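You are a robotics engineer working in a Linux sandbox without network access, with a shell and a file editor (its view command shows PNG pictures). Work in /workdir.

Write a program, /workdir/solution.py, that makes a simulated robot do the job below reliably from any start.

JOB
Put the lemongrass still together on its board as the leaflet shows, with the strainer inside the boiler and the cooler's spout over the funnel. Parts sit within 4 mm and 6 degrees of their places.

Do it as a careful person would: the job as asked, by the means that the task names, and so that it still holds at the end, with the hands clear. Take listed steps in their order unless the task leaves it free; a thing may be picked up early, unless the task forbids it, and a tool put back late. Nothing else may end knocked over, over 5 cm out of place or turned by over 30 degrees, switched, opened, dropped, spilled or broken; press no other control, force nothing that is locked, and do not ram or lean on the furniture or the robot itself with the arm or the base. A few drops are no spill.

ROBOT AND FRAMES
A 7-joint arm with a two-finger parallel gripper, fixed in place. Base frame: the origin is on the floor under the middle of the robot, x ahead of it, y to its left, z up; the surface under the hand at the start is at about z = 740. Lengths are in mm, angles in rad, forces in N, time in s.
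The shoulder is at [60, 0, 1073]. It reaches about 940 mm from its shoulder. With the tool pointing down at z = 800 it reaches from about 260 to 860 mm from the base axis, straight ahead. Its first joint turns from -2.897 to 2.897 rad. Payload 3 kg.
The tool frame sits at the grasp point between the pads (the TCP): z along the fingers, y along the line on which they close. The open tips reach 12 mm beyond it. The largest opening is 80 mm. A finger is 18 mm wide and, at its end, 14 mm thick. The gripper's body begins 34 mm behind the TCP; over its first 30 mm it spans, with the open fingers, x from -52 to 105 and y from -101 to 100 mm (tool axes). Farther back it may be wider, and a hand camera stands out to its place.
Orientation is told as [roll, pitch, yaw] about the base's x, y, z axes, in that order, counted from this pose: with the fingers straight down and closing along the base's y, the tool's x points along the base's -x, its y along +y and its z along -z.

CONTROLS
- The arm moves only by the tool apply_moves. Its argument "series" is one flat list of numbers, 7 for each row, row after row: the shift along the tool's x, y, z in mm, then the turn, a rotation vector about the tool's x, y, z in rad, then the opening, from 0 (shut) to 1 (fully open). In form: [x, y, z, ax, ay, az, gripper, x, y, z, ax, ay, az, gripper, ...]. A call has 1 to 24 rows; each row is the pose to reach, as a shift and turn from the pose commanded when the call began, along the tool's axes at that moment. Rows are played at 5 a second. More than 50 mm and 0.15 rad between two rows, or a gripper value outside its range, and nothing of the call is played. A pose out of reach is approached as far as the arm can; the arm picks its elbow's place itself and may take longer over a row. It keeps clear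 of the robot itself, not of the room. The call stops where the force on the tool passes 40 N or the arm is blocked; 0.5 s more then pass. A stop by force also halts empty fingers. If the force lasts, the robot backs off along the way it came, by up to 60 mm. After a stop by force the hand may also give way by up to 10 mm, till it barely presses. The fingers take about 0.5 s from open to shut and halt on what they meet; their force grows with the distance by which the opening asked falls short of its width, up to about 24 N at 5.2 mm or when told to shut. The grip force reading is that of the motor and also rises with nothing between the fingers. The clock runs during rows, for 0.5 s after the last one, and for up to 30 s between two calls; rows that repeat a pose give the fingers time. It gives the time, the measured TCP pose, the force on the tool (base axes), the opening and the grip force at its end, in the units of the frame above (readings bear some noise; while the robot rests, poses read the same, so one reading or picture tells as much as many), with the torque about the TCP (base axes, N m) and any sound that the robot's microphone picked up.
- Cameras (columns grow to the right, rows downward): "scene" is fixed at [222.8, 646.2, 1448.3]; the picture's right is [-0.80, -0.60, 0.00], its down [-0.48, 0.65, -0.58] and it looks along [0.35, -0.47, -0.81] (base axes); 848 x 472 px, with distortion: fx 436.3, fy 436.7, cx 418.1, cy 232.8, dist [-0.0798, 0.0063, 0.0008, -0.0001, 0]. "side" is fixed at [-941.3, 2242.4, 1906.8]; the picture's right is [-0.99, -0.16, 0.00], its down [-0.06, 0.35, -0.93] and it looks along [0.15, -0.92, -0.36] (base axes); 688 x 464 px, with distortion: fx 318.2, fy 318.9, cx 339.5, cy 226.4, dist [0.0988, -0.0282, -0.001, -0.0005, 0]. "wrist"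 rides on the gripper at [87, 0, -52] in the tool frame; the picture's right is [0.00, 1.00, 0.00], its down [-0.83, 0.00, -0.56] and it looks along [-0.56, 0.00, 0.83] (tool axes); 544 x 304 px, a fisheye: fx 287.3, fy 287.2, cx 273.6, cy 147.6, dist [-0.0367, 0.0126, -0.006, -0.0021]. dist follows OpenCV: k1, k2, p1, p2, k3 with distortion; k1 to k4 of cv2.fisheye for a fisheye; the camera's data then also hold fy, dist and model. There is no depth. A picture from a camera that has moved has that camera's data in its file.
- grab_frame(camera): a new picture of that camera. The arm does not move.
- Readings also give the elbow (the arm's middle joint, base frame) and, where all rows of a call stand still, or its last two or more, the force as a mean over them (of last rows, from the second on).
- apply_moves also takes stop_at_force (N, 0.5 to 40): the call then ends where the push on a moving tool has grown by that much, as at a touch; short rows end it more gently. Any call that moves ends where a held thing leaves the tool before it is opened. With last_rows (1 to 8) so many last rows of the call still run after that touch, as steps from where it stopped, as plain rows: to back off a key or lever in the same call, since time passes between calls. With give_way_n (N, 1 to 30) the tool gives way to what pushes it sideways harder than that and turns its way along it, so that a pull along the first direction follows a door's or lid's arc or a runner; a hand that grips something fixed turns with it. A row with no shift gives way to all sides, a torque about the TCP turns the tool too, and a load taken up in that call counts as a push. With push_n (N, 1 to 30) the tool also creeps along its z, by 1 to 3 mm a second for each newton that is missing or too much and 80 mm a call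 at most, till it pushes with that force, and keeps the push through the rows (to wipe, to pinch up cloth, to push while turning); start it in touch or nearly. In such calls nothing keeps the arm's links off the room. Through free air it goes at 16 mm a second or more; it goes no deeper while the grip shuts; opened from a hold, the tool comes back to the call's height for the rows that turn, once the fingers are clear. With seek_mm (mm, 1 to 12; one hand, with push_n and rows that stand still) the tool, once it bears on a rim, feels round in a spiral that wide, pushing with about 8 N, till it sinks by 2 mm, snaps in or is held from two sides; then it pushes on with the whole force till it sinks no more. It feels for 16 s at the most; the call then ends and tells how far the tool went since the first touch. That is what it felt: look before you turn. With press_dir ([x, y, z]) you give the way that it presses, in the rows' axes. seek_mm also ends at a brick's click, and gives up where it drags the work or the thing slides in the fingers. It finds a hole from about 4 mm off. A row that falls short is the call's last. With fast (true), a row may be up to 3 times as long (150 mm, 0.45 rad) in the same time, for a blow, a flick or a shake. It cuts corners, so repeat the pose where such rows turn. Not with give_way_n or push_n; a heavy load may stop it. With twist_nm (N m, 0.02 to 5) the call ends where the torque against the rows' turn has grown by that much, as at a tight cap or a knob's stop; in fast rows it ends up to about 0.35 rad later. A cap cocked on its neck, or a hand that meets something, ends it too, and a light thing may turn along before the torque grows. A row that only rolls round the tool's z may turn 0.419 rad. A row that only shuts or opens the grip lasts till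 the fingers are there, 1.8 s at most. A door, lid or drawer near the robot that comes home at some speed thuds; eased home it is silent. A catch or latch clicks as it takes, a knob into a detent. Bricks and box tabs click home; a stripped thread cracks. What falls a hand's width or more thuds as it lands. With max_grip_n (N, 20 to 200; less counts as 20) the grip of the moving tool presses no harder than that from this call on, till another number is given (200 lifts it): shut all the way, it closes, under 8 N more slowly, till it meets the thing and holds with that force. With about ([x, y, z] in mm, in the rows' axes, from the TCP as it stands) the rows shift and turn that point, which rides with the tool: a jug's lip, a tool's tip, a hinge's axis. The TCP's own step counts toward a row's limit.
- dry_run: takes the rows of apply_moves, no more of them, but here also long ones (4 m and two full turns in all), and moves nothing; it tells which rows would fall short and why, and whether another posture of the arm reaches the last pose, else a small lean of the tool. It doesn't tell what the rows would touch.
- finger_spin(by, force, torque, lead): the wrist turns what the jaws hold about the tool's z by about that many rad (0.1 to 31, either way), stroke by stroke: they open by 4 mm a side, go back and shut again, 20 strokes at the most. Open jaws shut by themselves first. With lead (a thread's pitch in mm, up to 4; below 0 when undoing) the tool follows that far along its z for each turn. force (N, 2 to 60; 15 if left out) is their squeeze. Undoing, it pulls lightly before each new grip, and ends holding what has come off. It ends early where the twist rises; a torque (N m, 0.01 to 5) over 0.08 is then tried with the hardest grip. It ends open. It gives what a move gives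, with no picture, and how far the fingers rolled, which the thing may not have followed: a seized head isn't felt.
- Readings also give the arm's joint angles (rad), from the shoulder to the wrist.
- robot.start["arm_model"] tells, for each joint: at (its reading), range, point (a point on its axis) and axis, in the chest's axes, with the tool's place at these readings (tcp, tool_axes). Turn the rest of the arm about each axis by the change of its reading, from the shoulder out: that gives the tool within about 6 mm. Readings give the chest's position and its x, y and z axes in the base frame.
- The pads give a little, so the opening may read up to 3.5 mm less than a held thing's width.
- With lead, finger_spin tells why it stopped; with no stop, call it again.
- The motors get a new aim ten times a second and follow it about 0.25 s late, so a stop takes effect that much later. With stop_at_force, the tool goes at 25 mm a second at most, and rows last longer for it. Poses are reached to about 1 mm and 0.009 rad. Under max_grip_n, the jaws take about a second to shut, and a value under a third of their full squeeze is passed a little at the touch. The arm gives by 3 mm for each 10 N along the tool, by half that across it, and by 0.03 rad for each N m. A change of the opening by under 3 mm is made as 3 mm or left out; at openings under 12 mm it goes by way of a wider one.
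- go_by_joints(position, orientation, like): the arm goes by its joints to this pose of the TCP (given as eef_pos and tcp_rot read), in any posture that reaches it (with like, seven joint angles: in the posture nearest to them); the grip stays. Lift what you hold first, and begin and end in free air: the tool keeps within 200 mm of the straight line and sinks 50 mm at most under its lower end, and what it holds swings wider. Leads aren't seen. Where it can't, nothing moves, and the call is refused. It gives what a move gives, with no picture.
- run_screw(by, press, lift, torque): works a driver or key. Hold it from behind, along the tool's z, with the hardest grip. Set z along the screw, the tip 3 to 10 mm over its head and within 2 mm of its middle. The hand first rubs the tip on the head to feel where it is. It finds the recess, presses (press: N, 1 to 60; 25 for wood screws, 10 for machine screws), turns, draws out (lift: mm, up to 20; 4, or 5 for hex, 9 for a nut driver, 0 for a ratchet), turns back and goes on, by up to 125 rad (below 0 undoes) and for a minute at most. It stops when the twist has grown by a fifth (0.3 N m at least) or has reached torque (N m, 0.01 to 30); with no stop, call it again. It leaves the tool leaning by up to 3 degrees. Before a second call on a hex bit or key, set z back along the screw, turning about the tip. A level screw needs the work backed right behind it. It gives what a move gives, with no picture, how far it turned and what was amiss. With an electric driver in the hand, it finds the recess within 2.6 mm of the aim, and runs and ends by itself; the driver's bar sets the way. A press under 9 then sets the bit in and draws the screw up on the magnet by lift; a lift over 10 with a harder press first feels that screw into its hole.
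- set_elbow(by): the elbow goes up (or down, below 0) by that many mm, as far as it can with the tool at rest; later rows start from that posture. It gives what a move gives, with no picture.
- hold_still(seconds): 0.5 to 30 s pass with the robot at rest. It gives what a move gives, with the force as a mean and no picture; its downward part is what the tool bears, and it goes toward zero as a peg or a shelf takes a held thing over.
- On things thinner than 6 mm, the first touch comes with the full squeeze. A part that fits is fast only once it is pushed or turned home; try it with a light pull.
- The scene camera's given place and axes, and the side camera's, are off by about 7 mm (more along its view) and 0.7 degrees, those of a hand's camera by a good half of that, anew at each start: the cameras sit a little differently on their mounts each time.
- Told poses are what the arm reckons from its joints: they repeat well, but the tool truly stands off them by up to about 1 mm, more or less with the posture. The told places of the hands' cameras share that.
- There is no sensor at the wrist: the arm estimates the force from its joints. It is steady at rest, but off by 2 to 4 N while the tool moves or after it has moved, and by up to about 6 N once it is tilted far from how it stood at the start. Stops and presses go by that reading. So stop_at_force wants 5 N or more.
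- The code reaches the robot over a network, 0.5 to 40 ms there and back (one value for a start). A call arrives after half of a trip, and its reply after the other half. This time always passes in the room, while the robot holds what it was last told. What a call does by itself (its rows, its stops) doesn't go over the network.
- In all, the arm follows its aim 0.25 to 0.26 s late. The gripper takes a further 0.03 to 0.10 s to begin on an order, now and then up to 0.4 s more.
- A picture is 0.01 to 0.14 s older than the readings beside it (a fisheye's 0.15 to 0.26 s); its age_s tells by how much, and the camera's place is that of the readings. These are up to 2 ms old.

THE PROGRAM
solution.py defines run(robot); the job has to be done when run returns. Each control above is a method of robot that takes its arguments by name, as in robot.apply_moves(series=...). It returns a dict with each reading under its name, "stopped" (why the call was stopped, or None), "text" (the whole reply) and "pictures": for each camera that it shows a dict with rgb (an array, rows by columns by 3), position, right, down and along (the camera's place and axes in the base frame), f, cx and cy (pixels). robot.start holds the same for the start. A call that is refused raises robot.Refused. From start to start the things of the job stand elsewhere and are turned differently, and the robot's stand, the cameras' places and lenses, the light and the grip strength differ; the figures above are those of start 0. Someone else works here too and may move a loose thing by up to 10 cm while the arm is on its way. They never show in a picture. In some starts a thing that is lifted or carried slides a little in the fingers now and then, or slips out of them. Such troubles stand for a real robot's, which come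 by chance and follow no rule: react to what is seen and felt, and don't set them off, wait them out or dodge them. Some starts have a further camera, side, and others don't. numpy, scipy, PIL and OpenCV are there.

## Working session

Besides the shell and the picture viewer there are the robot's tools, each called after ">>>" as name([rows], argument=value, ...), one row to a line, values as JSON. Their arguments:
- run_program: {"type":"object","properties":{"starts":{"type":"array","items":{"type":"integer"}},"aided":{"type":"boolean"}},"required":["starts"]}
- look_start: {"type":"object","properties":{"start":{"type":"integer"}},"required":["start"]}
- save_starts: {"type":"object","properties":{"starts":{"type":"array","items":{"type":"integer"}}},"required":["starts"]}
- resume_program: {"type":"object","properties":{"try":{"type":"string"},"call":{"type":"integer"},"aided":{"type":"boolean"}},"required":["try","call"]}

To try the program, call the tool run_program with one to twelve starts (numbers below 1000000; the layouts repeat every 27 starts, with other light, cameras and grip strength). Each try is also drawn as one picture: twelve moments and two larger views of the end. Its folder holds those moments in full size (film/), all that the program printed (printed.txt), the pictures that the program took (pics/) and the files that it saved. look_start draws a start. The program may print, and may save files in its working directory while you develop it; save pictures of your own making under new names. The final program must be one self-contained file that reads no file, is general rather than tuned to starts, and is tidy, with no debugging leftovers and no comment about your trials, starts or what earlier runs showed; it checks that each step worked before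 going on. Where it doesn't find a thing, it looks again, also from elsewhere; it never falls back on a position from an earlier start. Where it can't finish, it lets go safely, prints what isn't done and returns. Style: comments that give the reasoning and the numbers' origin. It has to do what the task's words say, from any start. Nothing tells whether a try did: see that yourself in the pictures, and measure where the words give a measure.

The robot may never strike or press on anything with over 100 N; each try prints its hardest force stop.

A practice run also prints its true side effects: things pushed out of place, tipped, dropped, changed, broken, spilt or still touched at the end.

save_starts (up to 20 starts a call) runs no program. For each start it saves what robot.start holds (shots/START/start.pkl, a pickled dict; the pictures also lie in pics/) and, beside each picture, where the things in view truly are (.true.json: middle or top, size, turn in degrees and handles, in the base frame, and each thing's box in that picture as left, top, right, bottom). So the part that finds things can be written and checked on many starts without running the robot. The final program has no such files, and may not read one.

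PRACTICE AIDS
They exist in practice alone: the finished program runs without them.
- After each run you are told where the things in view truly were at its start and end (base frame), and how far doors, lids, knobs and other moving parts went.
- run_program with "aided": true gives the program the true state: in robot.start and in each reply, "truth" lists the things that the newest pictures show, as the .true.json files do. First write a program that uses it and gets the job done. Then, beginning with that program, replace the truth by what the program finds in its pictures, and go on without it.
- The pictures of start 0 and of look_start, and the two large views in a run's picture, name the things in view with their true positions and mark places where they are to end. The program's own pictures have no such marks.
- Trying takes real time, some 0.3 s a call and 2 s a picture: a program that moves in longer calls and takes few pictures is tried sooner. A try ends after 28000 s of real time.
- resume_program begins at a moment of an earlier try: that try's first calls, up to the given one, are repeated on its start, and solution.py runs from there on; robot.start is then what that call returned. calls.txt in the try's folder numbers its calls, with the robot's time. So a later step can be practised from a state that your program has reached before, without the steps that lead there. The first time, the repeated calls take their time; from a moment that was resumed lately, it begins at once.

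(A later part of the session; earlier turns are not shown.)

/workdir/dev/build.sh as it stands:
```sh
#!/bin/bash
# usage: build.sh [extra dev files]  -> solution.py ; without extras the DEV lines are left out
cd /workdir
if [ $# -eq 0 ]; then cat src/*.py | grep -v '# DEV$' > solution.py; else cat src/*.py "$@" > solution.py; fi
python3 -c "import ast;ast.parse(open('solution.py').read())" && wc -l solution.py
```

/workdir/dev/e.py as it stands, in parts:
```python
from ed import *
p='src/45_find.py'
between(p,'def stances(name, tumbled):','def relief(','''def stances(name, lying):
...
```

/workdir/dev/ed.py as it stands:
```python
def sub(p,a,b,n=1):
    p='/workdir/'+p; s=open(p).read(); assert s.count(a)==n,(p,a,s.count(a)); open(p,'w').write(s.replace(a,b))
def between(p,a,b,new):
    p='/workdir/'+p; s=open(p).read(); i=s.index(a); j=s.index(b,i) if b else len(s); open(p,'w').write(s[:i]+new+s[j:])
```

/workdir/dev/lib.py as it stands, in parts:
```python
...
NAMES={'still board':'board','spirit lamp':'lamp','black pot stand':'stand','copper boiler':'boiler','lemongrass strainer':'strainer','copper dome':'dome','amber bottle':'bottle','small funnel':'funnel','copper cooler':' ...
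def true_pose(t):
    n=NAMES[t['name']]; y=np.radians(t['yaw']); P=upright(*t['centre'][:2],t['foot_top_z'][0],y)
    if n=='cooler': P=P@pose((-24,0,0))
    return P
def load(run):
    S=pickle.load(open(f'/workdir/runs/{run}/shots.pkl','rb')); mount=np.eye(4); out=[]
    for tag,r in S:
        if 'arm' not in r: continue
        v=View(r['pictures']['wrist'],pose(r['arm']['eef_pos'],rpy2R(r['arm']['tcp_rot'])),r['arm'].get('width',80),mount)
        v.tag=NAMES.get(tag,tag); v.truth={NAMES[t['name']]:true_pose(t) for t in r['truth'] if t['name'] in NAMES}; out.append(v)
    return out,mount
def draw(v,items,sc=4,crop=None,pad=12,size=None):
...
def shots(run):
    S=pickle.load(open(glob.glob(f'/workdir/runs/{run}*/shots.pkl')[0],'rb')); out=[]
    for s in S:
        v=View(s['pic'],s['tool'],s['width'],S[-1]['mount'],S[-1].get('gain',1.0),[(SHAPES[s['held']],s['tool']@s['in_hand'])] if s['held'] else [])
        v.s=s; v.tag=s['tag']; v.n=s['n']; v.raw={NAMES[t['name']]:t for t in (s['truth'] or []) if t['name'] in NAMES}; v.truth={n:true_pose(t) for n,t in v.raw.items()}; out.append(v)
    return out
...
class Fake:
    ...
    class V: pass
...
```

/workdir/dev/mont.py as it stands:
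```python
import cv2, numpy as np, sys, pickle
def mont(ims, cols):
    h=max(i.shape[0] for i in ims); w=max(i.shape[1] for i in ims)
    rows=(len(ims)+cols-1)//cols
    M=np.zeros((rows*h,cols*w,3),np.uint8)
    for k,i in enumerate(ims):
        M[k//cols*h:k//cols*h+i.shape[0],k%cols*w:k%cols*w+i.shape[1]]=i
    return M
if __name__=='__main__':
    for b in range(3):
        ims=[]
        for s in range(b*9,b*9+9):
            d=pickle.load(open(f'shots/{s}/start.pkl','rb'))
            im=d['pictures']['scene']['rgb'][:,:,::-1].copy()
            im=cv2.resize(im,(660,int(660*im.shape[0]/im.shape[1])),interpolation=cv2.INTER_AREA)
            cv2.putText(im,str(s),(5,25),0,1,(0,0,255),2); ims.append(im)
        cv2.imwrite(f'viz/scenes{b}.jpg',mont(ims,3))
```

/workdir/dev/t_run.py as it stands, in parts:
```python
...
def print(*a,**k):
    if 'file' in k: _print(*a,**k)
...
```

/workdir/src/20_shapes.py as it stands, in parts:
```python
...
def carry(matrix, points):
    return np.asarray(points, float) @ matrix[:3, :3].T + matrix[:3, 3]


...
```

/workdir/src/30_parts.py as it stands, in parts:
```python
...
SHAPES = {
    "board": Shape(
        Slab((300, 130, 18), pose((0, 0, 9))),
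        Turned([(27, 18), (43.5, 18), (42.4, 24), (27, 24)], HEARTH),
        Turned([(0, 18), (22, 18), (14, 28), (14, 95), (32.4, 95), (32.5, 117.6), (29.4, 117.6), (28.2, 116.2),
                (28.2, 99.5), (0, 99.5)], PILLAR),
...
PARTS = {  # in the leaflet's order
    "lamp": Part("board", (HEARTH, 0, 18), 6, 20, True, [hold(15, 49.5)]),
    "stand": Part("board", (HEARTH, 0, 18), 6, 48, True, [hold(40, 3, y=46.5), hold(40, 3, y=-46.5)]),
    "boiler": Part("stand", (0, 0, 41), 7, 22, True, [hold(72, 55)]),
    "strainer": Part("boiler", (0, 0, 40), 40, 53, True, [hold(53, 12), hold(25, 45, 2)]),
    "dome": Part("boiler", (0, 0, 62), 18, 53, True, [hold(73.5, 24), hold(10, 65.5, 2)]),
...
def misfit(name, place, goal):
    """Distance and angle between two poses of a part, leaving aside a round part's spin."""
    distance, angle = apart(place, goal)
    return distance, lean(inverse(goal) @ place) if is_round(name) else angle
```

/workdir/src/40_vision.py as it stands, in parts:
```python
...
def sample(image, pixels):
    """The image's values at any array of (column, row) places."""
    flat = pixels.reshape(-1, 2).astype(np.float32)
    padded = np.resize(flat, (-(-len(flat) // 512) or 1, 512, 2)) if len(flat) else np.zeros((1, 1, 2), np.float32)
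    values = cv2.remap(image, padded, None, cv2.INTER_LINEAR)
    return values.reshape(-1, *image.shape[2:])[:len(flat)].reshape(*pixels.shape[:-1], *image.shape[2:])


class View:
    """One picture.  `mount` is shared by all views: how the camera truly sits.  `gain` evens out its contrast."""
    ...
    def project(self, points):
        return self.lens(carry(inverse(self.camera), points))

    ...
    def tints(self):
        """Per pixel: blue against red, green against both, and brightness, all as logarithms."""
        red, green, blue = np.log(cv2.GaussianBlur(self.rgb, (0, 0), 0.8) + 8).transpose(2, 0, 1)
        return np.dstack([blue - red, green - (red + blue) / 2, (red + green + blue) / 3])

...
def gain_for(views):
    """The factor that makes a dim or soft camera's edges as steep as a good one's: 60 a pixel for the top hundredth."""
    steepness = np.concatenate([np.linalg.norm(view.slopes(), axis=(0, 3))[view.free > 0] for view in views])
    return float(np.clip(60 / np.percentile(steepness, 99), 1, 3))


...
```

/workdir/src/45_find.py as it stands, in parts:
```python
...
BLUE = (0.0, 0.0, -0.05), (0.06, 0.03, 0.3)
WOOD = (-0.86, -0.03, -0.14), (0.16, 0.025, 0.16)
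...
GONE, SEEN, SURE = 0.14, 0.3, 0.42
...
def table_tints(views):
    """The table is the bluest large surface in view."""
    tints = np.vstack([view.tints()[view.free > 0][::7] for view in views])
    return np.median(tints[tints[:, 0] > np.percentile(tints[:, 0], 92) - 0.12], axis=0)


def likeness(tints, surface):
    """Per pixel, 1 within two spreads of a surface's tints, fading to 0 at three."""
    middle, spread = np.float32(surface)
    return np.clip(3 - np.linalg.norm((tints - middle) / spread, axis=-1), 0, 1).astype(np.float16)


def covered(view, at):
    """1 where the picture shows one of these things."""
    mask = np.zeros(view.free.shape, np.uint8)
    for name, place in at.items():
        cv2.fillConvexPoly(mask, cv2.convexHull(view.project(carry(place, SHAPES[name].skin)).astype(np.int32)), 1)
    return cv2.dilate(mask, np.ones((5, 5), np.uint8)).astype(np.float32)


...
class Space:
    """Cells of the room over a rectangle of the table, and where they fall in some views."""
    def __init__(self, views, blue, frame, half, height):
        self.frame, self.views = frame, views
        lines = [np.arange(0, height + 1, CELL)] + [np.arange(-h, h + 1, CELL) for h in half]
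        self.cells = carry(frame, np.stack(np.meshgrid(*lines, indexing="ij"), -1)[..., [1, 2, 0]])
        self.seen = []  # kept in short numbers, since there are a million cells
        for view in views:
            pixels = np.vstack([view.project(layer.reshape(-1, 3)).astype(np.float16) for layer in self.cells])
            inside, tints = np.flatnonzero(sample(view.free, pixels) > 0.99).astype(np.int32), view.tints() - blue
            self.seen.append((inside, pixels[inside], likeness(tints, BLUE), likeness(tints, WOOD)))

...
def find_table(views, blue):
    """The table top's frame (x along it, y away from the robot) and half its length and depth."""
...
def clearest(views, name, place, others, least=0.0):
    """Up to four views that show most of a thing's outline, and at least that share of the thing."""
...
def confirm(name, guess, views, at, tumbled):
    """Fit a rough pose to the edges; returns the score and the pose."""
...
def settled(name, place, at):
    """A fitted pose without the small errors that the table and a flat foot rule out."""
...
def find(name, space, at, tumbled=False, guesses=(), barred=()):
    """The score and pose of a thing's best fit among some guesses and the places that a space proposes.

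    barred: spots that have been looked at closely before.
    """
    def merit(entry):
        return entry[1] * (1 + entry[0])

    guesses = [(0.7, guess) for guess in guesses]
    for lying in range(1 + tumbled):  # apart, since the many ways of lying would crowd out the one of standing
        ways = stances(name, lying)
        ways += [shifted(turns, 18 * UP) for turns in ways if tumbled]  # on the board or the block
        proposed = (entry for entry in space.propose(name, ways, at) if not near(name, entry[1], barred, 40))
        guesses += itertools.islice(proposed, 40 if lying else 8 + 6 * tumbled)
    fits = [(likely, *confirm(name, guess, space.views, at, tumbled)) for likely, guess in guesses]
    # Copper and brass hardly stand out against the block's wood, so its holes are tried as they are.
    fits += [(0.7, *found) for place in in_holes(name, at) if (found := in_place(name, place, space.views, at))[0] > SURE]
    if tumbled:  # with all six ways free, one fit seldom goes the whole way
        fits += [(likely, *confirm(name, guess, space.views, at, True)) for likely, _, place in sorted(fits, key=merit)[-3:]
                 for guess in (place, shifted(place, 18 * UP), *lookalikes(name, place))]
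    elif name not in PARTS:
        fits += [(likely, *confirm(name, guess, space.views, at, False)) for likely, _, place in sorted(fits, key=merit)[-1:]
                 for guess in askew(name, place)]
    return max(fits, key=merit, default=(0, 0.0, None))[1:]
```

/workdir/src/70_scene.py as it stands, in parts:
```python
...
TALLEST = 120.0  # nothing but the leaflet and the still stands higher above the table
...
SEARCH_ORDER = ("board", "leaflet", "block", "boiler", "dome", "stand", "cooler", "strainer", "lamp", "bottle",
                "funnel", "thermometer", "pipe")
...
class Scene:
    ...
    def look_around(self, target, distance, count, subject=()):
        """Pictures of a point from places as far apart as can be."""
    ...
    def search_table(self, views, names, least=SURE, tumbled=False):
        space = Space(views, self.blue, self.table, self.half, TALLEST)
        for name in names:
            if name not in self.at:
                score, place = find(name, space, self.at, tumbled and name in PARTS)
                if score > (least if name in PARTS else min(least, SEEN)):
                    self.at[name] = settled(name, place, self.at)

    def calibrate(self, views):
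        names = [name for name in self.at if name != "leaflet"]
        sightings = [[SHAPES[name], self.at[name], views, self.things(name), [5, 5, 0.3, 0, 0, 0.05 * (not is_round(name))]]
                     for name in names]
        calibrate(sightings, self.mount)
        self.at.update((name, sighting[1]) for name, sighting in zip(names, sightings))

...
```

View /workdir/viz/a.jpg

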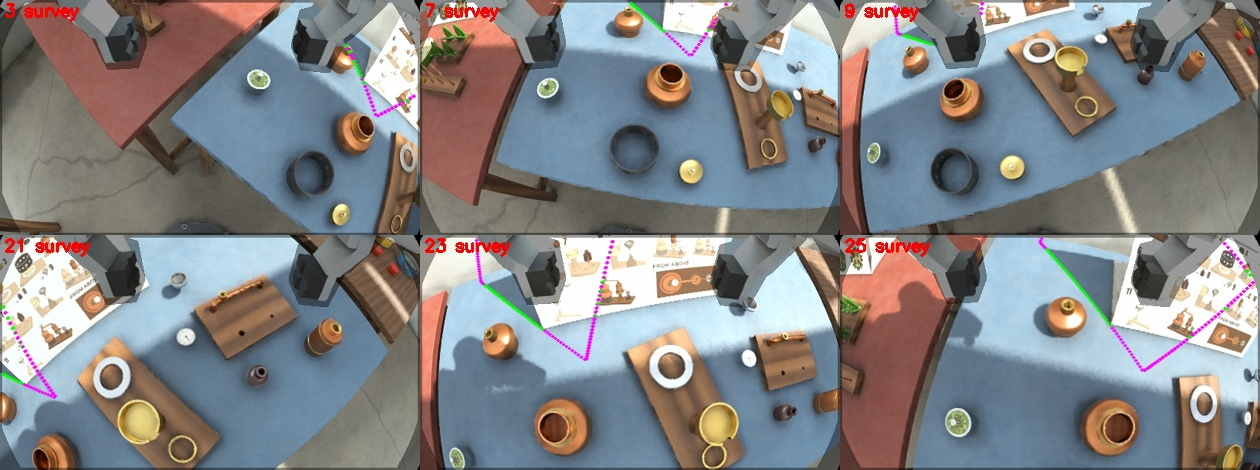

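```bash
cd /workdir/dev && cat > mk_surv2.py <<'E'
from lib import *
E={}
for f in sorted(glob.glob('/workdir/runs/0[123]*/shots.pkl')):
    run=f.split('/')[-2]
    if run<'012': continue
    S=pickle.load(open(f,'rb'))
    if not isinstance(S[0],dict): continue
    k=next((i for i,s in enumerate(S) if s['tag']!='survey'),None)
    if k is None or k<11 or 'table' not in S[k]: continue
    T={NAMES[t['name']]:true_pose(t) for q in S[:k] for t in q['truth'] or [] if t['name'] in NAMES}
    if len(T)<13: continue
    E[int(run.split('start')[1])]=dict(run=run,S=[dict(pic=s['pic'],tool=s['tool']) for s in S[:min(k,15)]],T=T,s={x:S[k].get(x) for x in('at','table','half','mount','blue','gain')})
print(len(E),sorted(E)); pickle.dump(E,open('surv2.pkl','wb'))
E
python3 mk_surv2.py; cat > t_sun.py <<'E'
from lib import *
E=pickle.load(open('surv2.pkl','rb')); ims=[]; out=[]
for st,e in sorted(E.items()):
    s=e['s']; V=[View(q['pic'],q['tool'],80,s['mount']) for q in e['S'][:11]]; blue=table_tints(V[:6]); X=[]
    g=np.stack(np.meshgrid(*[np.arange(-h+30,h-30,8) for h in s['half']],[0]),-1).reshape(-1,3); g=carry(s['table'],g)
    for v in V:
        px=v.project(g); ok=(sample(v.free*(1-cv2.dilate(covered(v,e['T']),np.ones((9,9)))),px)>0.99); X.append(sample((v.tints()-blue).astype(np.float32),px[ok]))
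    X=np.vstack(X); b=likeness(X,BLUE).astype(float).mean(); out.append((b,st,X,blue))
    le=misfit('leaflet',s['at']['leaflet'],e['T']['leaflet'])[0]
    if le>10: print('leaflet',st,e['run'],round(le))
out.sort(key=lambda x:x[0]); print([(st,round(b,2)) for b,st,_,_ in out])
for b,st,X,blue in out[:12]:
    im=np.full((260,300,3),255,np.uint8); H,_,_=np.histogram2d(-X[:,2],X[:,0],(260,300),((-1.3,1.3),(-0.6,0.3))); im[:]=(255-np.clip(np.log1p(cv2.GaussianBlur(H,(0,0),1)*10)*50,0,255))[...,None]
    cv2.ellipse(im,(200,135),(int(0.12/0.9*300),60),0,0,360,(0,0,255)); cv2.putText(im,'%d %.2f %s'%(st,b,np.round(blue,2)),(4,14),0,0.45,(255,0,0)); ims.append(im)
cv2.imwrite('/workdir/viz/a.jpg',mont(ims,4)); pickle.dump(out,open('sun.pkl','wb'))
E
python3 t_sun.py | cut -c1-1200
```

```text
72 [0, 1, 2, 3, 4, 5, 6, 7, 8, 9, 10, 11, 12, 13, 14, 15, 16, 17, 18, 19, 20, 21, 22, 23, 24, 25, 26, 28, 30, 40, 41, 42, 43, 44, 45, 46, 47, 48, 49, 50, 51, 52, 53, 54, 55, 56, 57, 58, 59, 60, 61, 62, 63, 64, 65, 66, 67, 68, 69, 70, 71, 72, 73, 74, 75, 76, 77, 78, 79, 80, 81, 82]
leaflet 0 022_start0 11
leaflet 8 014_start8 11
leaflet 15 025_start15 89
leaflet 16 023_start16 12
leaflet 23 018_start23 11
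leaflet 53 029_start53 16
leaflet 82 036_start82 201
[(82, np.float64(0.8)), (67, np.float64(0.86)), (51, np.float64(0.9)), (52, np.float64(0.98)), (72, np.float64(0.99)), (2, np.float64(0.99)), (70, np.float64(0.99)), (54, np.float64(0.99)), (25, np.float64(0.99)), (73, np.float64(0.99)), (43, np.float64(0.99)), (18, np.float64(0.99)), (58, np.float64(0.99)), (60, np.float64(0.99)), (24, np.float64(0.99)), (45, np.float64(0.99)), (0, np.float64(0.99)), (13, np.float64(0.99)), (59, np.float64(0.99)), (56, np.float64(0.99)), (5, np.float64(0.99)), (79, np.float64(0.99)), (75, np.float64(0.99)), (10, np.float64(1.0)), (64, np.float64(1.0)), (21, np.float64(1.0)), (81, np.float64(1.0)), (3, np.float64(1.0)), (77, np.float64(1.0)), (48, np.float64(1.0)), (26, np.float64(1.0)), (1, np.float64(1.0)), (55, np.float64(1.0)), (28, np.float64(1.0)), (61, np.float64(1.0)), (53, np.float64(1.0)), (80, np.float64(1.0)), (40, np.float64(1.0)), (69, np.float64(1.0)), (65, np.float64(1.0)), (30, np.float64(1.0)), (74, np.float64(1.0)), (11, np.float64(1.0)), (16, np.float64(1.0)), (6, np.float64(1.0)), (20, np.float64(1.0)), (76, np.float64(1.0)), (8, np.float64(1.0)), (47, np.float64(1.0)), (49, np.float64(1.0)), (9, np.float64(1.0)), (57, np.float
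```

View /workdir/viz/a.jpg

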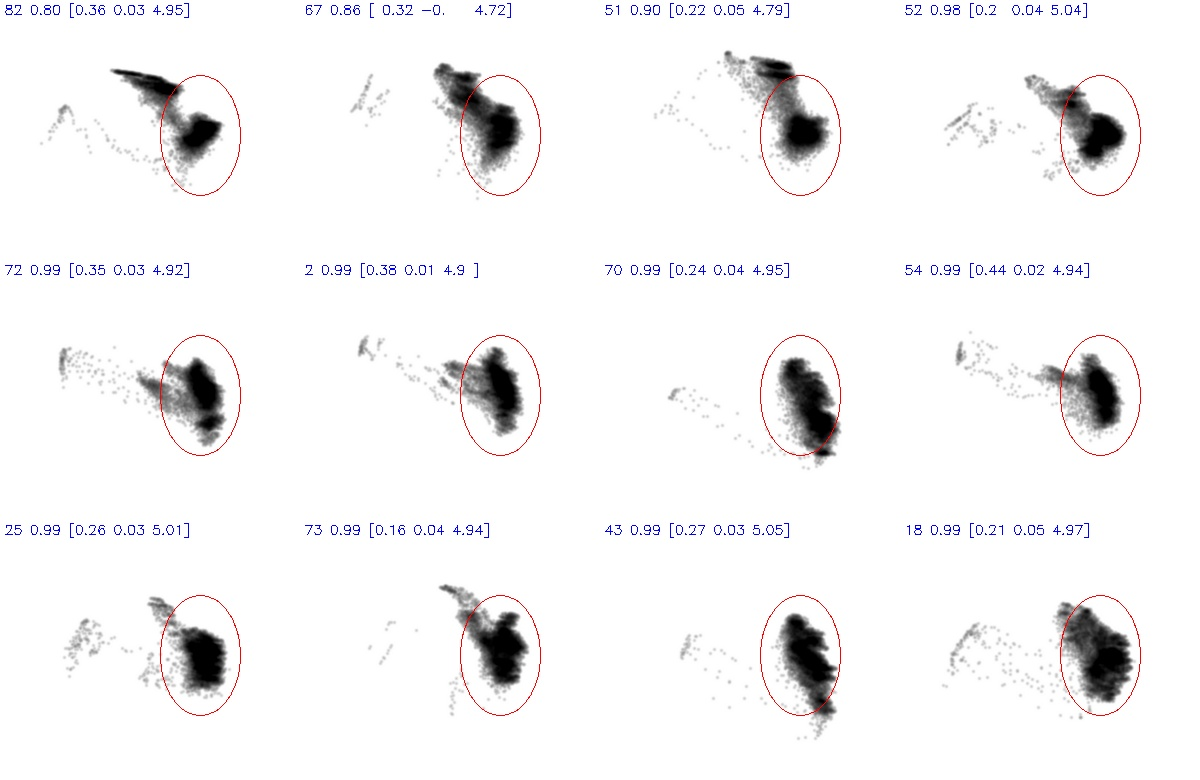

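```bash
cd /workdir/dev && python3 - <<'E'
from ed import *
p='src/45_find.py'
sub(p,'''def covered(view, at):''','''def in_sunlight(blue):
    """The table's tints in a patch of sun: nearly twice as bright, and about half way to white."""
    return (-0.4 * blue[0], 0.0, 0.58), (0.14 * blue[0], 0.03, 0.12)


def covered(view, at):''')
sub(p,'''            self.seen.append((inside, pixels[inside], likeness(tints, BLUE), likeness(tints, WOOD)))''','''            table = np.maximum(likeness(tints, BLUE), likeness(tints, in_sunlight(blue)))
            self.seen.append((inside, pixels[inside], table, likeness(tints, WOOD)))''')
sub(p,'''        fits += [(likely, *confirm(name, guess, space.views, at, False)) for likely, _, place in sorted(fits, key=merit)[-1:]''','''        fits += [(likely, *confirm(name, guess, space.views, at, False)) for likely, _, place in sorted(fits, key=merit)[-3:]''')
E
cat > t_big.py <<'E'
from lib import *
E=pickle.load(open('surv2.pkl','rb')); out=[]
for k,(st,e) in enumerate(sorted(E.items())):
    if k%2!=int(sys.argv[1]): continue
    s=e['s']; V=[View(q['pic'],q['tool'],80,s['mount']) for q in e['S']]; blue=table_tints(V[:6]); g=gain_for(V[:6])
    for v in V: v.gain=g
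    fr,half=find_table(V[:11],blue); sp=Space(V,blue,fr,half,TALLEST); at={}; row={}
    for n in SEARCH_ORDER:
        sc,p=find(n,sp,at); T=e['T'][n]; d,a=misfit(n,p,T) if p is not None else (999,0)
        if n=='block': a=min(a,np.pi-a)
        row[n]=(sc,d,np.degrees(a)); at[n]=p if d<15 else T
    out.append((st,half,row))
pickle.dump(out,open(f'big{sys.argv[1]}.pkl','wb'))
E
cat > t_big2.py <<'E'
import pickle,numpy as np
R=sorted(pickle.load(open('big0.pkl','rb'))+pickle.load(open('big1.pkl','rb')),key=lambda r:r[0])
print(np.percentile([r[1] for r in R],[0,50,100],axis=0).round().tolist())
for n in R[0][2]:
    A=np.array([r[2][n] for r in R]); ok=A[:,1]<15
    print(n,np.percentile(A[ok,0],[0,10,50]).round(2),'err',A[ok,1].max().round(1),'low',[(r[0],round(float(r[2][n][0]),2)) for r in R if r[2][n][1]<15 and r[2][n][0]<0.42][:8],'wrong',[(r[0],round(float(r[2][n][0]),2),int(r[2][n][1])) for r in R if r[2][n][1]>=15])
E
time (python3 t_big.py 0 & python3 t_big.py 1; wait); python3 t_big2.py | cut -c1-330
```

```text
Still running in the background as job /tmp/bash_jobs.1000/6049c7d82c11 (pid 12000).
```

```bash
cat /tmp/bash_jobs.1000/6049c7d82c11/stdout; tail -4 /tmp/bash_jobs.1000/6049c7d82c11/stderr
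```

```text
[[594.0, 345.0], [596.0, 346.0], [599.0, 350.0]]
board [0.61 0.66 0.7 ] err 1.8 low [] wrong []
leaflet [0.56 0.74 0.86] err 6.6 low [] wrong []
block [0.76 0.87 0.92] err 3.3 low [] wrong []
boiler [0.61 0.7  0.8 ] err 2.5 low [] wrong []
dome [0.63 0.7  0.78] err 2.8 low [] wrong []
stand [0.55 0.6  0.68] err 2.3 low [] wrong []
cooler [0.7  0.76 0.82] err 2.7 low [] wrong []
strainer [0.59 0.69 0.77] err 3.0 low [] wrong []
lamp [0.68 0.75 0.82] err 2.4 low [] wrong []
bottle [0.47 0.59 0.73] err 2.4 low [] wrong []
funnel [0.55 0.69 0.76] err 2.2 low [] wrong []
thermometer [0.26 0.51 0.6 ] err 5.1 low [(5, 0.36), (16, 0.37), (43, 0.26), (53, 0.41), (70, 0.28)] wrong []
pipe [0.48 0.58 0.73] err 3.1 low [] wrong [(25, 0.08, 438)]

real	18m12.452s
user	35m51.085s
sys	0m2.247s
```

```bash
cd /workdir && grep -H "^survey" runs/02[89]*/log.txt runs/03*/log.txt | sed 's/runs\///; s/\/log.txt:survey//; s/ gain.*//; s/ mount.*//; s/_start/:/' | awk '$2>48' | tr '\n' ';'; cd dev; cat > t_x.py <<'E'
from lib import *
E=pickle.load(open('surv2.pkl','rb')); ims=[]
for st in 43,70:
    e=E[st]; s=e['s']; V=[View(q['pic'],q['tool'],80,s['mount'],s['gain'] or 1) for q in e['S']]; n='thermometer'; T=e['T'][n]; print(T[:3,3],confirm(n,T,V,{},False)[0])
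    for v in clearest(V,n,T,[]):
        c=v.project(carry(T,(0,0,22))); r=22
        crop=[max(0,int(c[0]-r)),max(0,int(c[1]-r)),min(544,int(c[0]+r)),min(304,int(c[1]+r))]
        ims.append(draw(v,[(SHAPES[n],T,[])],crop=crop,size=240))
cv2.imwrite('/workdir/viz/a.jpg',mont(ims,4))
E
python3 t_x.py
```

```text
028:41 49;029:43 63;029:53 199;034:82 54;037:70 66;037:80 142;[503. 172. 740.] 0.26137212
[503. 172. 740.] 0.30889964
```

View /workdir/viz/a.jpg

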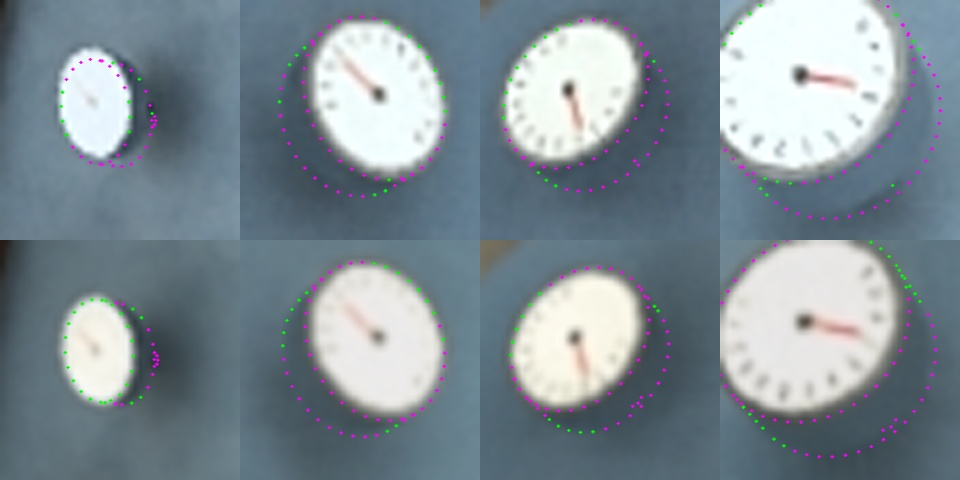

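```bash
cd /workdir/dev && python3 - <<'E'
from ed import *
p='src/70_scene.py'
between(p,'    def search_table(self','    def calibrate(self','''    def search_table(self, views, names, least=SURE, tumbled=False):
        """Enter the things that the views show clearly; returns the likeliest poses of those that are doubtful."""
        space, doubtful = Space(views, self.blue, self.table, self.half, TALLEST), {}
        for name in names:
            if name not in self.at:
                score, place = find(name, space, self.at, tumbled and name in PARTS)
                if score > least:
                    self.at[name] = settled(name, place, self.at)
                elif score > GONE:
                    doubtful[name] = place
        return doubtful

''')
between(p,'            self.search_table(views, SEARCH_ORDER, tumbled=turn == 2)','            if len(self.at) == len(SHAPES):','''            doubtful = self.search_table(views, SEARCH_ORDER, tumbled=turn == 2)
            if len(self.at) < len(SHAPES) and {"block", "leaflet"} <= set(self.at):
                # Shiny parts show poorly from afar, and small ones hardly stand out against the block's wood.
                for name, place in [("block", self.at["block"]), *doubtful.items()][:3]:
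                    views += self.look_around(carry(place, SHAPES[name].middle), 260, 3, [name])
                self.search_table(views, SEARCH_ORDER)
''')
E
cd .. && dev/build.sh dev/t_run.py
```

```text
2075 solution.py
```

>>> run_program(starts=[43,70,80,81,82,83,84,85,86,87,88,89], aided=true)

```text
start 43: the program ran to its end; ended at 805 s after 386 calls; force stops 0; side effects: none; picture: runs/038_start43/film.png
truly, at the start (base frame, mm): still board middle [557.0, 339.0, 799.0], turned -47.0 degrees; spirit lamp middle [201.0, 550.0, 758.0], turned -19.0 degrees; black pot stand middle [251.0, 439.0, 764.0], turned 129.0 degrees; copper boiler middle [391.0, 500.0, 780.0], turned 124.0 degrees; lemongrass strainer middle [191.0, 651.0, 771.0], turned -41.0 degrees; copper dome middle [409.0, 675.0, 781.0], turned 61.0 degrees; amber bottle middle [755.0, -18.0, 769.0], turned -12.0 degrees; small funnel middle [453.0, 254.0, 758.0], turned -11.0 degrees; copper cooler middle [653.0, 66.0, 791.0], turned -75.0 degrees; copper pipe middle [673.0, 432.0, 769.0], turned -25.0 degrees; thermometer middle [503.0, 172.0, 756.0], turned -128.0 degrees
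truly, at the end (base frame, mm): still board middle [557.0, 339.0, 799.0], turned -47.0 degrees; black pot stand middle [499.0, 400.0, 782.0], turned -128.0 degrees; copper boiler middle [499.0, 400.0, 839.0], turned 107.0 degrees; copper dome middle [499.0, 400.0, 902.0], turned 60.0 degrees; amber bottle middle [634.0, 256.0, 787.0], turned 2.0 degrees; small funnel middle [634.0, 257.0, 819.0], turned 47.0 degrees; copper cooler middle [601.0, 293.0, 891.0], turned -47.0 degrees; copper pipe middle [542.0, 355.0, 958.0], turned -46.0 degrees; thermometer middle [513.0, 385.0, 991.0], turned -131.0 degrees; leaflet middle [717.0, 651.0, 873.0], turned -37.0 degrees
10 2

start 70: the program ran to its end; ended at 1150 s after 518 calls; force stops 0; side effects: none; picture: runs/038_start70/film.png
truly, at the start (base frame, mm): still board middle [557.0, 339.0, 799.0], turned -47.0 degrees; spirit lamp middle [201.0, 550.0, 758.0], turned -19.0 degrees; black pot stand middle [251.0, 439.0, 764.0], turned 129.0 degrees; copper boiler middle [391.0, 500.0, 780.0], turned 124.0 degrees; lemongrass strainer middle [191.0, 651.0, 771.0], turned -41.0 degrees; copper dome middle [409.0, 675.0, 781.0], turned 61.0 degrees; amber bottle middle [755.0, -18.0, 769.0], turned -12.0 degrees; small funnel middle [453.0, 254.0, 758.0], turned -11.0 degrees; copper cooler middle [653.0, 66.0, 791.0], turned -75.0 degrees; copper pipe middle [673.0, 432.0, 769.0], turned -25.0 degrees; thermometer middle [503.0, 172.0, 756.0], turned -128.0 degrees
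truly, at the end (base frame, mm): still board middle [557.0, 339.0, 799.0], turned -47.0 degrees; black pot stand middle [498.0, 399.0, 782.0], turned 142.0 degrees; copper boiler middle [499.0, 399.0, 839.0], turned 122.0 degrees; copper dome middle [498.0, 399.0, 902.0], turned 59.0 degrees; amber bottle middle [634.0, 258.0, 787.0], turned 68.0 degrees; small funnel middle [634.0, 257.0, 819.0], turned 47.0 degrees; copper cooler middle [601.0, 293.0, 891.0], turned -47.0 degrees; copper pipe middle [542.0, 354.0, 958.0], turned -45.0 degrees; thermometer middle [512.0, 383.0, 991.0], turned -145.0 degrees; leaflet middle [717.0, 651.0, 873.0], turned -37.0 degrees
10 2

start 80: the program ran to its end; ended at 818 s after 386 calls; force stops 0; side effects: none; picture: runs/038_start80/film.png
truly, at the start (base frame, mm): still board middle [451.0, 244.0, 799.0], turned -147.0 degrees; spirit lamp middle [282.0, 331.0, 758.0], turned 3.0 degrees; black pot stand middle [102.0, 557.0, 764.0], turned 102.0 degrees; copper boiler middle [219.0, 454.0, 780.0], turned 50.0 degrees; lemongrass strainer middle [416.0, 717.0, 771.0], turned 104.0 degrees; copper dome middle [422.0, 460.0, 781.0], turned -131.0 degrees; amber bottle middle [576.0, 172.0, 769.0], turned 139.0 degrees; small funnel middle [755.0, 290.0, 758.0], turned 164.0 degrees; copper cooler middle [616.0, -71.0, 791.0], turned 24.0 degrees; copper pipe middle [758.0, 139.0, 773.0], turned -48.0 degrees; thermometer middle [538.0, 109.0, 756.0], turned 12.0 degrees
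truly, at the end (base frame, mm): still board middle [451.0, 244.0, 799.0], turned -147.0 degrees; black pot stand middle [522.0, 289.0, 782.0], turned 104.0 degrees; copper boiler middle [522.0, 290.0, 839.0], turned 52.0 degrees; copper dome middle [521.0, 289.0, 902.0], turned -128.0 degrees; amber bottle middle [357.0, 183.0, 787.0], turned 62.0 degrees; small funnel middle [359.0, 183.0, 819.0], turned -120.0 degrees; copper cooler middle [396.0, 209.0, 891.0], turned -147.0 degrees; copper pipe middle [469.0, 255.0, 958.0], turned -148.0 degrees; thermometer middle [504.0, 277.0, 991.0], turned 19.0 degrees
10 1

start 81: the program ran to its end; ended at 820 s after 378 calls; force stops 0; side effects: none; picture: runs/038_start81/film.png
truly, at the start (base frame, mm): still board middle [653.0, 249.0, 799.0], turned -31.0 degrees; spirit lamp middle [590.0, 92.0, 758.0], turned 11.0 degrees; black pot stand middle [267.0, 380.0, 764.0], turned 24.0 degrees; copper boiler middle [446.0, 410.0, 780.0], turned -34.0 degrees; lemongrass strainer middle [561.0, 537.0, 771.0], turned 27.0 degrees; copper dome middle [349.0, 515.0, 781.0], turned 166.0 degrees; amber bottle middle [409.0, 167.0, 769.0], turned 70.0 degrees; small funnel middle [789.0, -179.0, 758.0], turned -13.0 degrees; copper cooler middle [639.0, -4.0, 791.0], turned -168.0 degrees; copper pipe middle [851.0, 59.0, 773.0], turned -40.0 degrees; thermometer middle [921.0, 107.0, 756.0], turned -102.0 degrees
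truly, at the end (base frame, mm): still board middle [653.0, 249.0, 799.0], turned -31.0 degrees; spirit lamp middle [581.0, 291.0, 776.0], turned 10.0 degrees; black pot stand middle [581.0, 292.0, 782.0], turned 23.0 degrees; copper boiler middle [581.0, 291.0, 839.0], turned -35.0 degrees; lemongrass strainer middle [581.0, 292.0, 870.0], turned 26.0 degrees; copper dome middle [580.0, 292.0, 902.0], turned 166.0 degrees; amber bottle middle [749.0, 191.0, 787.0], turned 59.0 degrees; small funnel middle [749.0, 192.0, 819.0], turned -29.0 degrees; copper cooler middle [707.0, 216.0, 891.0], turned -31.0 degrees; copper pipe middle [634.0, 260.0, 958.0], turned -31.0 degrees; thermometer middle [599.0, 281.0, 991.0], turned -58.0 degrees; leaflet middle [934.0, 344.0, 873.0], turned -48.0 degrees
10 2

start 82: the program ran to its end; ended at 765 s after 365 calls; force stops 0; side effects: none; picture: runs/038_start82/film.png
truly, at the start (base frame, mm): still board middle [621.0, 244.0, 799.0], turned -121.0 degrees; spirit lamp middle [372.0, 233.0, 758.0], turned -63.0 degrees; black pot stand middle [302.0, 337.0, 764.0], turned 102.0 degrees; copper boiler middle [452.0, 416.0, 780.0], turned 21.0 degrees; lemongrass strainer middle [218.0, 566.0, 771.0], turned -130.0 degrees; copper dome middle [499.0, 642.0, 781.0], turned -93.0 degrees; amber bottle middle [723.0, 36.0, 769.0], turned 168.0 degrees; small funnel middle [901.0, 231.0, 758.0], turned -153.0 degrees; copper cooler middle [832.0, -111.0, 791.0], turned -55.0 degrees; copper pipe middle [889.0, 97.0, 773.0], turned -48.0 degrees; thermometer middle [771.0, 184.0, 756.0], turned 74.0 degrees
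truly, at the end (base frame, mm): still board middle [621.0, 244.0, 799.0], turned -121.0 degrees; black pot stand middle [664.0, 316.0, 782.0], turned 102.0 degrees; copper boiler middle [663.0, 317.0, 839.0], turned 21.0 degrees; copper dome middle [663.0, 317.0, 902.0], turned -93.0 degrees; amber bottle middle [562.0, 147.0, 787.0], turned 169.0 degrees; small funnel middle [562.0, 147.0, 819.0], turned -154.0 degrees; copper cooler middle [587.0, 188.0, 891.0], turned -121.0 degrees; copper pipe middle [631.0, 262.0, 958.0], turned -120.0 degrees; thermometer middle [652.0, 297.0, 991.0], turned -160.0 degrees; leaflet middle [804.0, 518.0, 873.0], turned -42.0 degrees
10 1

start 83: the program ran to its end; ended at 620 s after 312 calls; force stops 0; side effects: none; picture: runs/038_start83/film.png
truly, at the start (base frame, mm): still board middle [640.0, 287.0, 799.0], turned -44.0 degrees; spirit lamp middle [416.0, 249.0, 758.0], turned 9.0 degrees; black pot stand middle [300.0, 525.0, 764.0], turned 22.0 degrees; copper boiler middle [509.0, 533.0, 780.0], turned -42.0 degrees; lemongrass strainer middle [689.0, 419.0, 771.0], turned -124.0 degrees; copper dome middle [369.0, 406.0, 781.0], turned -139.0 degrees; amber bottle middle [493.0, 201.0, 769.0], turned -21.0 degrees; small funnel middle [607.0, 47.0, 758.0], turned 36.0 degrees; copper cooler middle [733.0, -38.0, 791.0], turned -20.0 degrees; copper pipe middle [912.0, 235.0, 769.0], turned -33.0 degrees; thermometer middle [874.0, -72.0, 756.0], turned 146.0 degrees
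truly, at the end (base frame, mm): still board middle [640.0, 287.0, 799.0], turned -44.0 degrees; spirit lamp middle [579.0, 346.0, 776.0], turned -6.0 degrees; black pot stand middle [578.0, 346.0, 782.0], turned 37.0 degrees; copper boiler middle [578.0, 346.0, 839.0], turned -41.0 degrees; lemongrass strainer middle [578.0, 346.0, 870.0], turned -123.0 degrees; copper dome middle [579.0, 346.0, 902.0], turned -138.0 degrees; amber bottle middle [721.0, 209.0, 787.0], turned -16.0 degrees; small funnel middle [721.0, 209.0, 819.0], turned 68.0 degrees; copper cooler middle [686.0, 242.0, 891.0], turned -45.0 degrees; copper pipe middle [624.0, 302.0, 958.0], turned -44.0 degrees; thermometer middle [595.0, 332.0, 991.0], turned 147.0 degrees; leaflet middle [875.0, 492.0, 873.0], turned -44.0 degrees
10 0

start 84: the program ran to its end; ended at 1209 s after 602 calls; force stops 0; side effects: none; picture: runs/038_start84/film.png
truly, at the start (base frame, mm): still board middle [436.0, 387.0, 799.0], turned 137.0 degrees; spirit lamp middle [631.0, 418.0, 758.0], turned 84.0 degrees; black pot stand middle [188.0, 476.0, 764.0], turned 137.0 degrees; copper boiler middle [333.0, 274.0, 780.0], turned 47.0 degrees; lemongrass strainer middle [402.0, 648.0, 771.0], turned 34.0 degrees; copper dome middle [311.0, 687.0, 781.0], turned -40.0 degrees; amber bottle middle [578.0, 50.0, 769.0], turned 75.0 degrees; small funnel middle [400.0, 191.0, 758.0], turned -125.0 degrees; copper cooler middle [711.0, -39.0, 791.0], turned -107.0 degrees; copper pipe middle [646.0, 242.0, 769.0], turned -129.0 degrees; thermometer middle [561.0, 136.0, 756.0], turned -112.0 degrees
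truly, at the end (base frame, mm): still board middle [436.0, 387.0, 799.0], turned 137.0 degrees; spirit lamp middle [496.0, 328.0, 776.0], turned 145.0 degrees; black pot stand middle [497.0, 329.0, 782.0], turned 108.0 degrees; copper boiler middle [496.0, 330.0, 839.0], turned 48.0 degrees; lemongrass strainer middle [497.0, 329.0, 870.0], turned 35.0 degrees; copper dome middle [497.0, 329.0, 902.0], turned -39.0 degrees; amber bottle middle [353.0, 464.0, 787.0], turned -59.0 degrees; small funnel middle [353.0, 464.0, 819.0], turned -48.0 degrees; copper cooler middle [389.0, 432.0, 891.0], turned 135.0 degrees; copper pipe middle [452.0, 372.0, 958.0], turned 136.0 degrees; thermometer middle [482.0, 344.0, 991.0], turned -107.0 degrees; leaflet middle [726.0, 545.0, 873.0], turned -47.0 degrees
10 3

start 85: the program ran to its end; ended at 777 s after 389 calls; force stops 0; side effects: none; picture: runs/038_start85/film.png
truly, at the start (base frame, mm): still board middle [594.0, 382.0, 799.0], turned -45.0 degrees; spirit lamp middle [380.0, 383.0, 758.0], turned 60.0 degrees; black pot stand middle [217.0, 645.0, 764.0], turned 22.0 degrees; copper boiler middle [348.0, 547.0, 780.0], turned -37.0 degrees; lemongrass strainer middle [280.0, 771.0, 771.0], turned -19.0 degrees; copper dome middle [451.0, 720.0, 781.0], turned 175.0 degrees; amber bottle middle [574.0, 160.0, 769.0], turned 121.0 degrees; small funnel middle [756.0, 411.0, 758.0], turned 158.0 degrees; copper cooler middle [468.0, 293.0, 791.0], turned 95.0 degrees; copper pipe middle [737.0, 48.0, 769.0], turned 49.0 degrees; thermometer middle [638.0, 480.0, 756.0], turned -138.0 degrees
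truly, at the end (base frame, mm): still board middle [594.0, 382.0, 799.0], turned -45.0 degrees; spirit lamp middle [535.0, 442.0, 776.0], turned 60.0 degrees; black pot stand middle [535.0, 442.0, 782.0], turned 23.0 degrees; copper boiler middle [536.0, 442.0, 839.0], turned -38.0 degrees; lemongrass strainer middle [536.0, 442.0, 870.0], turned -19.0 degrees; copper dome middle [536.0, 442.0, 902.0], turned 145.0 degrees; amber bottle middle [674.0, 303.0, 787.0], turned 119.0 degrees; small funnel middle [674.0, 303.0, 819.0], turned -156.0 degrees; copper cooler middle [640.0, 337.0, 891.0], turned -45.0 degrees; copper pipe middle [581.0, 397.0, 958.0], turned -45.0 degrees; thermometer middle [552.0, 426.0, 991.0], turned -123.0 degrees
10 1

start 86: the program ran to its end; ended at 905 s after 411 calls; force stops 0; side effects: none; picture: runs/038_start86/film.png
truly, at the start (base frame, mm): still board middle [616.0, 214.0, 799.0], turned -44.0 degrees; spirit lamp middle [528.0, 473.0, 758.0], turned -61.0 degrees; black pot stand middle [367.0, 354.0, 764.0], turned -148.0 degrees; copper boiler middle [453.0, 170.0, 780.0], turned -133.0 degrees; lemongrass strainer middle [287.0, 501.0, 771.0], turned -136.0 degrees; copper dome middle [450.0, 617.0, 781.0], turned -6.0 degrees; amber bottle middle [797.0, 228.0, 769.0], turned -144.0 degrees; small funnel middle [701.0, 295.0, 758.0], turned 127.0 degrees; copper cooler middle [776.0, -140.0, 791.0], turned -3.0 degrees; copper pipe middle [901.0, 167.0, 769.0], turned 120.0 degrees; thermometer middle [668.0, -74.0, 756.0], turned -98.0 degrees
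truly, at the end (base frame, mm): still board middle [616.0, 214.0, 799.0], turned -44.0 degrees; black pot stand middle [555.0, 273.0, 782.0], turned -116.0 degrees; copper boiler middle [554.0, 273.0, 839.0], turned -132.0 degrees; copper dome middle [554.0, 273.0, 902.0], turned -8.0 degrees; amber bottle middle [696.0, 135.0, 787.0], turned -98.0 degrees; small funnel middle [696.0, 135.0, 819.0], turned 83.0 degrees; copper cooler middle [661.0, 170.0, 891.0], turned -44.0 degrees; copper pipe middle [599.0, 230.0, 958.0], turned -44.0 degrees; thermometer middle [569.0, 258.0, 991.0], turned -96.0 degrees; leaflet middle [898.0, 385.0, 873.0], turned -45.0 degrees
10 0

start 87: the program ran to its end; ended at 667 s after 330 calls; force stops 0; side effects: none; picture: runs/038_start87/film.png
truly, at the start (base frame, mm): still board middle [557.0, 304.0, 799.0], turned -132.0 degrees; spirit lamp middle [364.0, 348.0, 758.0], turned 38.0 degrees; black pot stand middle [115.0, 452.0, 764.0], turned 74.0 degrees; copper boiler middle [337.0, 499.0, 780.0], turned 26.0 degrees; lemongrass strainer middle [273.0, 679.0, 771.0], turned -44.0 degrees; copper dome middle [199.0, 590.0, 781.0], turned -164.0 degrees; amber bottle middle [567.0, 67.0, 769.0], turned 144.0 degrees; small funnel middle [740.0, 325.0, 758.0], turned -8.0 degrees; copper cooler middle [740.0, -109.0, 791.0], turned -38.0 degrees; copper pipe middle [649.0, -13.0, 769.0], turned -150.0 degrees; thermometer middle [878.0, 208.0, 756.0], turned 165.0 degrees
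truly, at the end (base frame, mm): still board middle [519.0, 246.0, 799.0], turned -131.0 degrees; black pot stand middle [575.0, 310.0, 782.0], turned 79.0 degrees; copper boiler middle [575.0, 309.0, 839.0], turned 30.0 degrees; copper dome middle [575.0, 310.0, 902.0], turned -160.0 degrees; amber bottle middle [446.0, 163.0, 787.0], turned 87.0 degrees; small funnel middle [445.0, 163.0, 819.0], turned -34.0 degrees; copper cooler middle [477.0, 199.0, 891.0], turned -132.0 degrees; copper pipe middle [533.0, 263.0, 958.0], turned -131.0 degrees; thermometer middle [559.0, 294.0, 991.0], turned 169.0 degrees
10 1

start 88: the program ran to its end; ended at 559 s after 288 calls; force stops 0; side effects: none; picture: runs/038_start88/film.png
truly, at the start (base frame, mm): still board middle [527.0, 422.0, 799.0], turned -132.0 degrees; spirit lamp middle [343.0, 723.0, 758.0], turned 90.0 degrees; black pot stand middle [134.0, 690.0, 764.0], turned -152.0 degrees; copper boiler middle [289.0, 454.0, 780.0], turned -44.0 degrees; lemongrass strainer middle [310.0, 601.0, 771.0], turned -100.0 degrees; copper dome middle [458.0, 765.0, 781.0], turned -28.0 degrees; amber bottle middle [360.0, 287.0, 769.0], turned 119.0 degrees; small funnel middle [583.0, 228.0, 758.0], turned 82.0 degrees; copper cooler middle [672.0, 84.0, 791.0], turned -72.0 degrees; copper pipe middle [735.0, 365.0, 769.0], turned 170.0 degrees; thermometer middle [643.0, 279.0, 756.0], turned -155.0 degrees
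truly, at the end (base frame, mm): still board middle [527.0, 422.0, 799.0], turned -132.0 degrees; spirit lamp middle [584.0, 485.0, 776.0], turned 62.0 degrees; black pot stand middle [585.0, 485.0, 782.0], turned -104.0 degrees; copper boiler middle [585.0, 485.0, 839.0], turned -41.0 degrees; lemongrass strainer middle [584.0, 484.0, 870.0], turned -97.0 degrees; copper dome middle [584.0, 485.0, 902.0], turned 5.0 degrees; amber bottle middle [451.0, 339.0, 787.0], turned 16.0 degrees; small funnel middle [452.0, 339.0, 819.0], turned 70.0 degrees; copper cooler middle [483.0, 375.0, 891.0], turned -133.0 degrees; copper pipe middle [541.0, 438.0, 958.0], turned -133.0 degrees; thermometer middle [569.0, 469.0, 991.0], turned -137.0 degrees; leaflet middle [801.0, 554.0, 873.0], turned -48.0 degrees
10 0

start 89: the program ran to its end; ended at 1265 s after 540 calls; force stops 0; side effects: none; picture: runs/038_start89/film.png
truly, at the start (base frame, mm): still board middle [481.0, 320.0, 799.0], turned -48.0 degrees; spirit lamp middle [283.0, 320.0, 758.0], turned 70.0 degrees; black pot stand middle [190.0, 430.0, 764.0], turned 68.0 degrees; copper boiler middle [285.0, 536.0, 780.0], turned 128.0 degrees; lemongrass strainer middle [258.0, 722.0, 771.0], turned -174.0 degrees; copper dome middle [386.0, 661.0, 781.0], turned 157.0 degrees; amber bottle middle [635.0, 363.0, 769.0], turned -108.0 degrees; small funnel middle [366.0, 271.0, 758.0], turned 176.0 degrees; copper cooler middle [639.0, -78.0, 791.0], turned -26.0 degrees; copper pipe middle [511.0, 16.0, 769.0], turned 104.0 degrees; thermometer middle [525.0, 118.0, 756.0], turned -149.0 degrees
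truly, at the end (base frame, mm): still board middle [481.0, 320.0, 799.0], turned -48.0 degrees; black pot stand middle [424.0, 383.0, 782.0], turned 65.0 degrees; copper boiler middle [425.0, 383.0, 839.0], turned 125.0 degrees; copper dome middle [424.0, 383.0, 902.0], turned 154.0 degrees; amber bottle middle [554.0, 237.0, 787.0], turned -79.0 degrees; small funnel middle [554.0, 237.0, 819.0], turned -126.0 degrees; copper cooler middle [523.0, 273.0, 891.0], turned -48.0 degrees; copper pipe middle [466.0, 337.0, 958.0], turned -48.0 degrees; thermometer middle [438.0, 368.0, 991.0], turned -92.0 degrees
10 4
```

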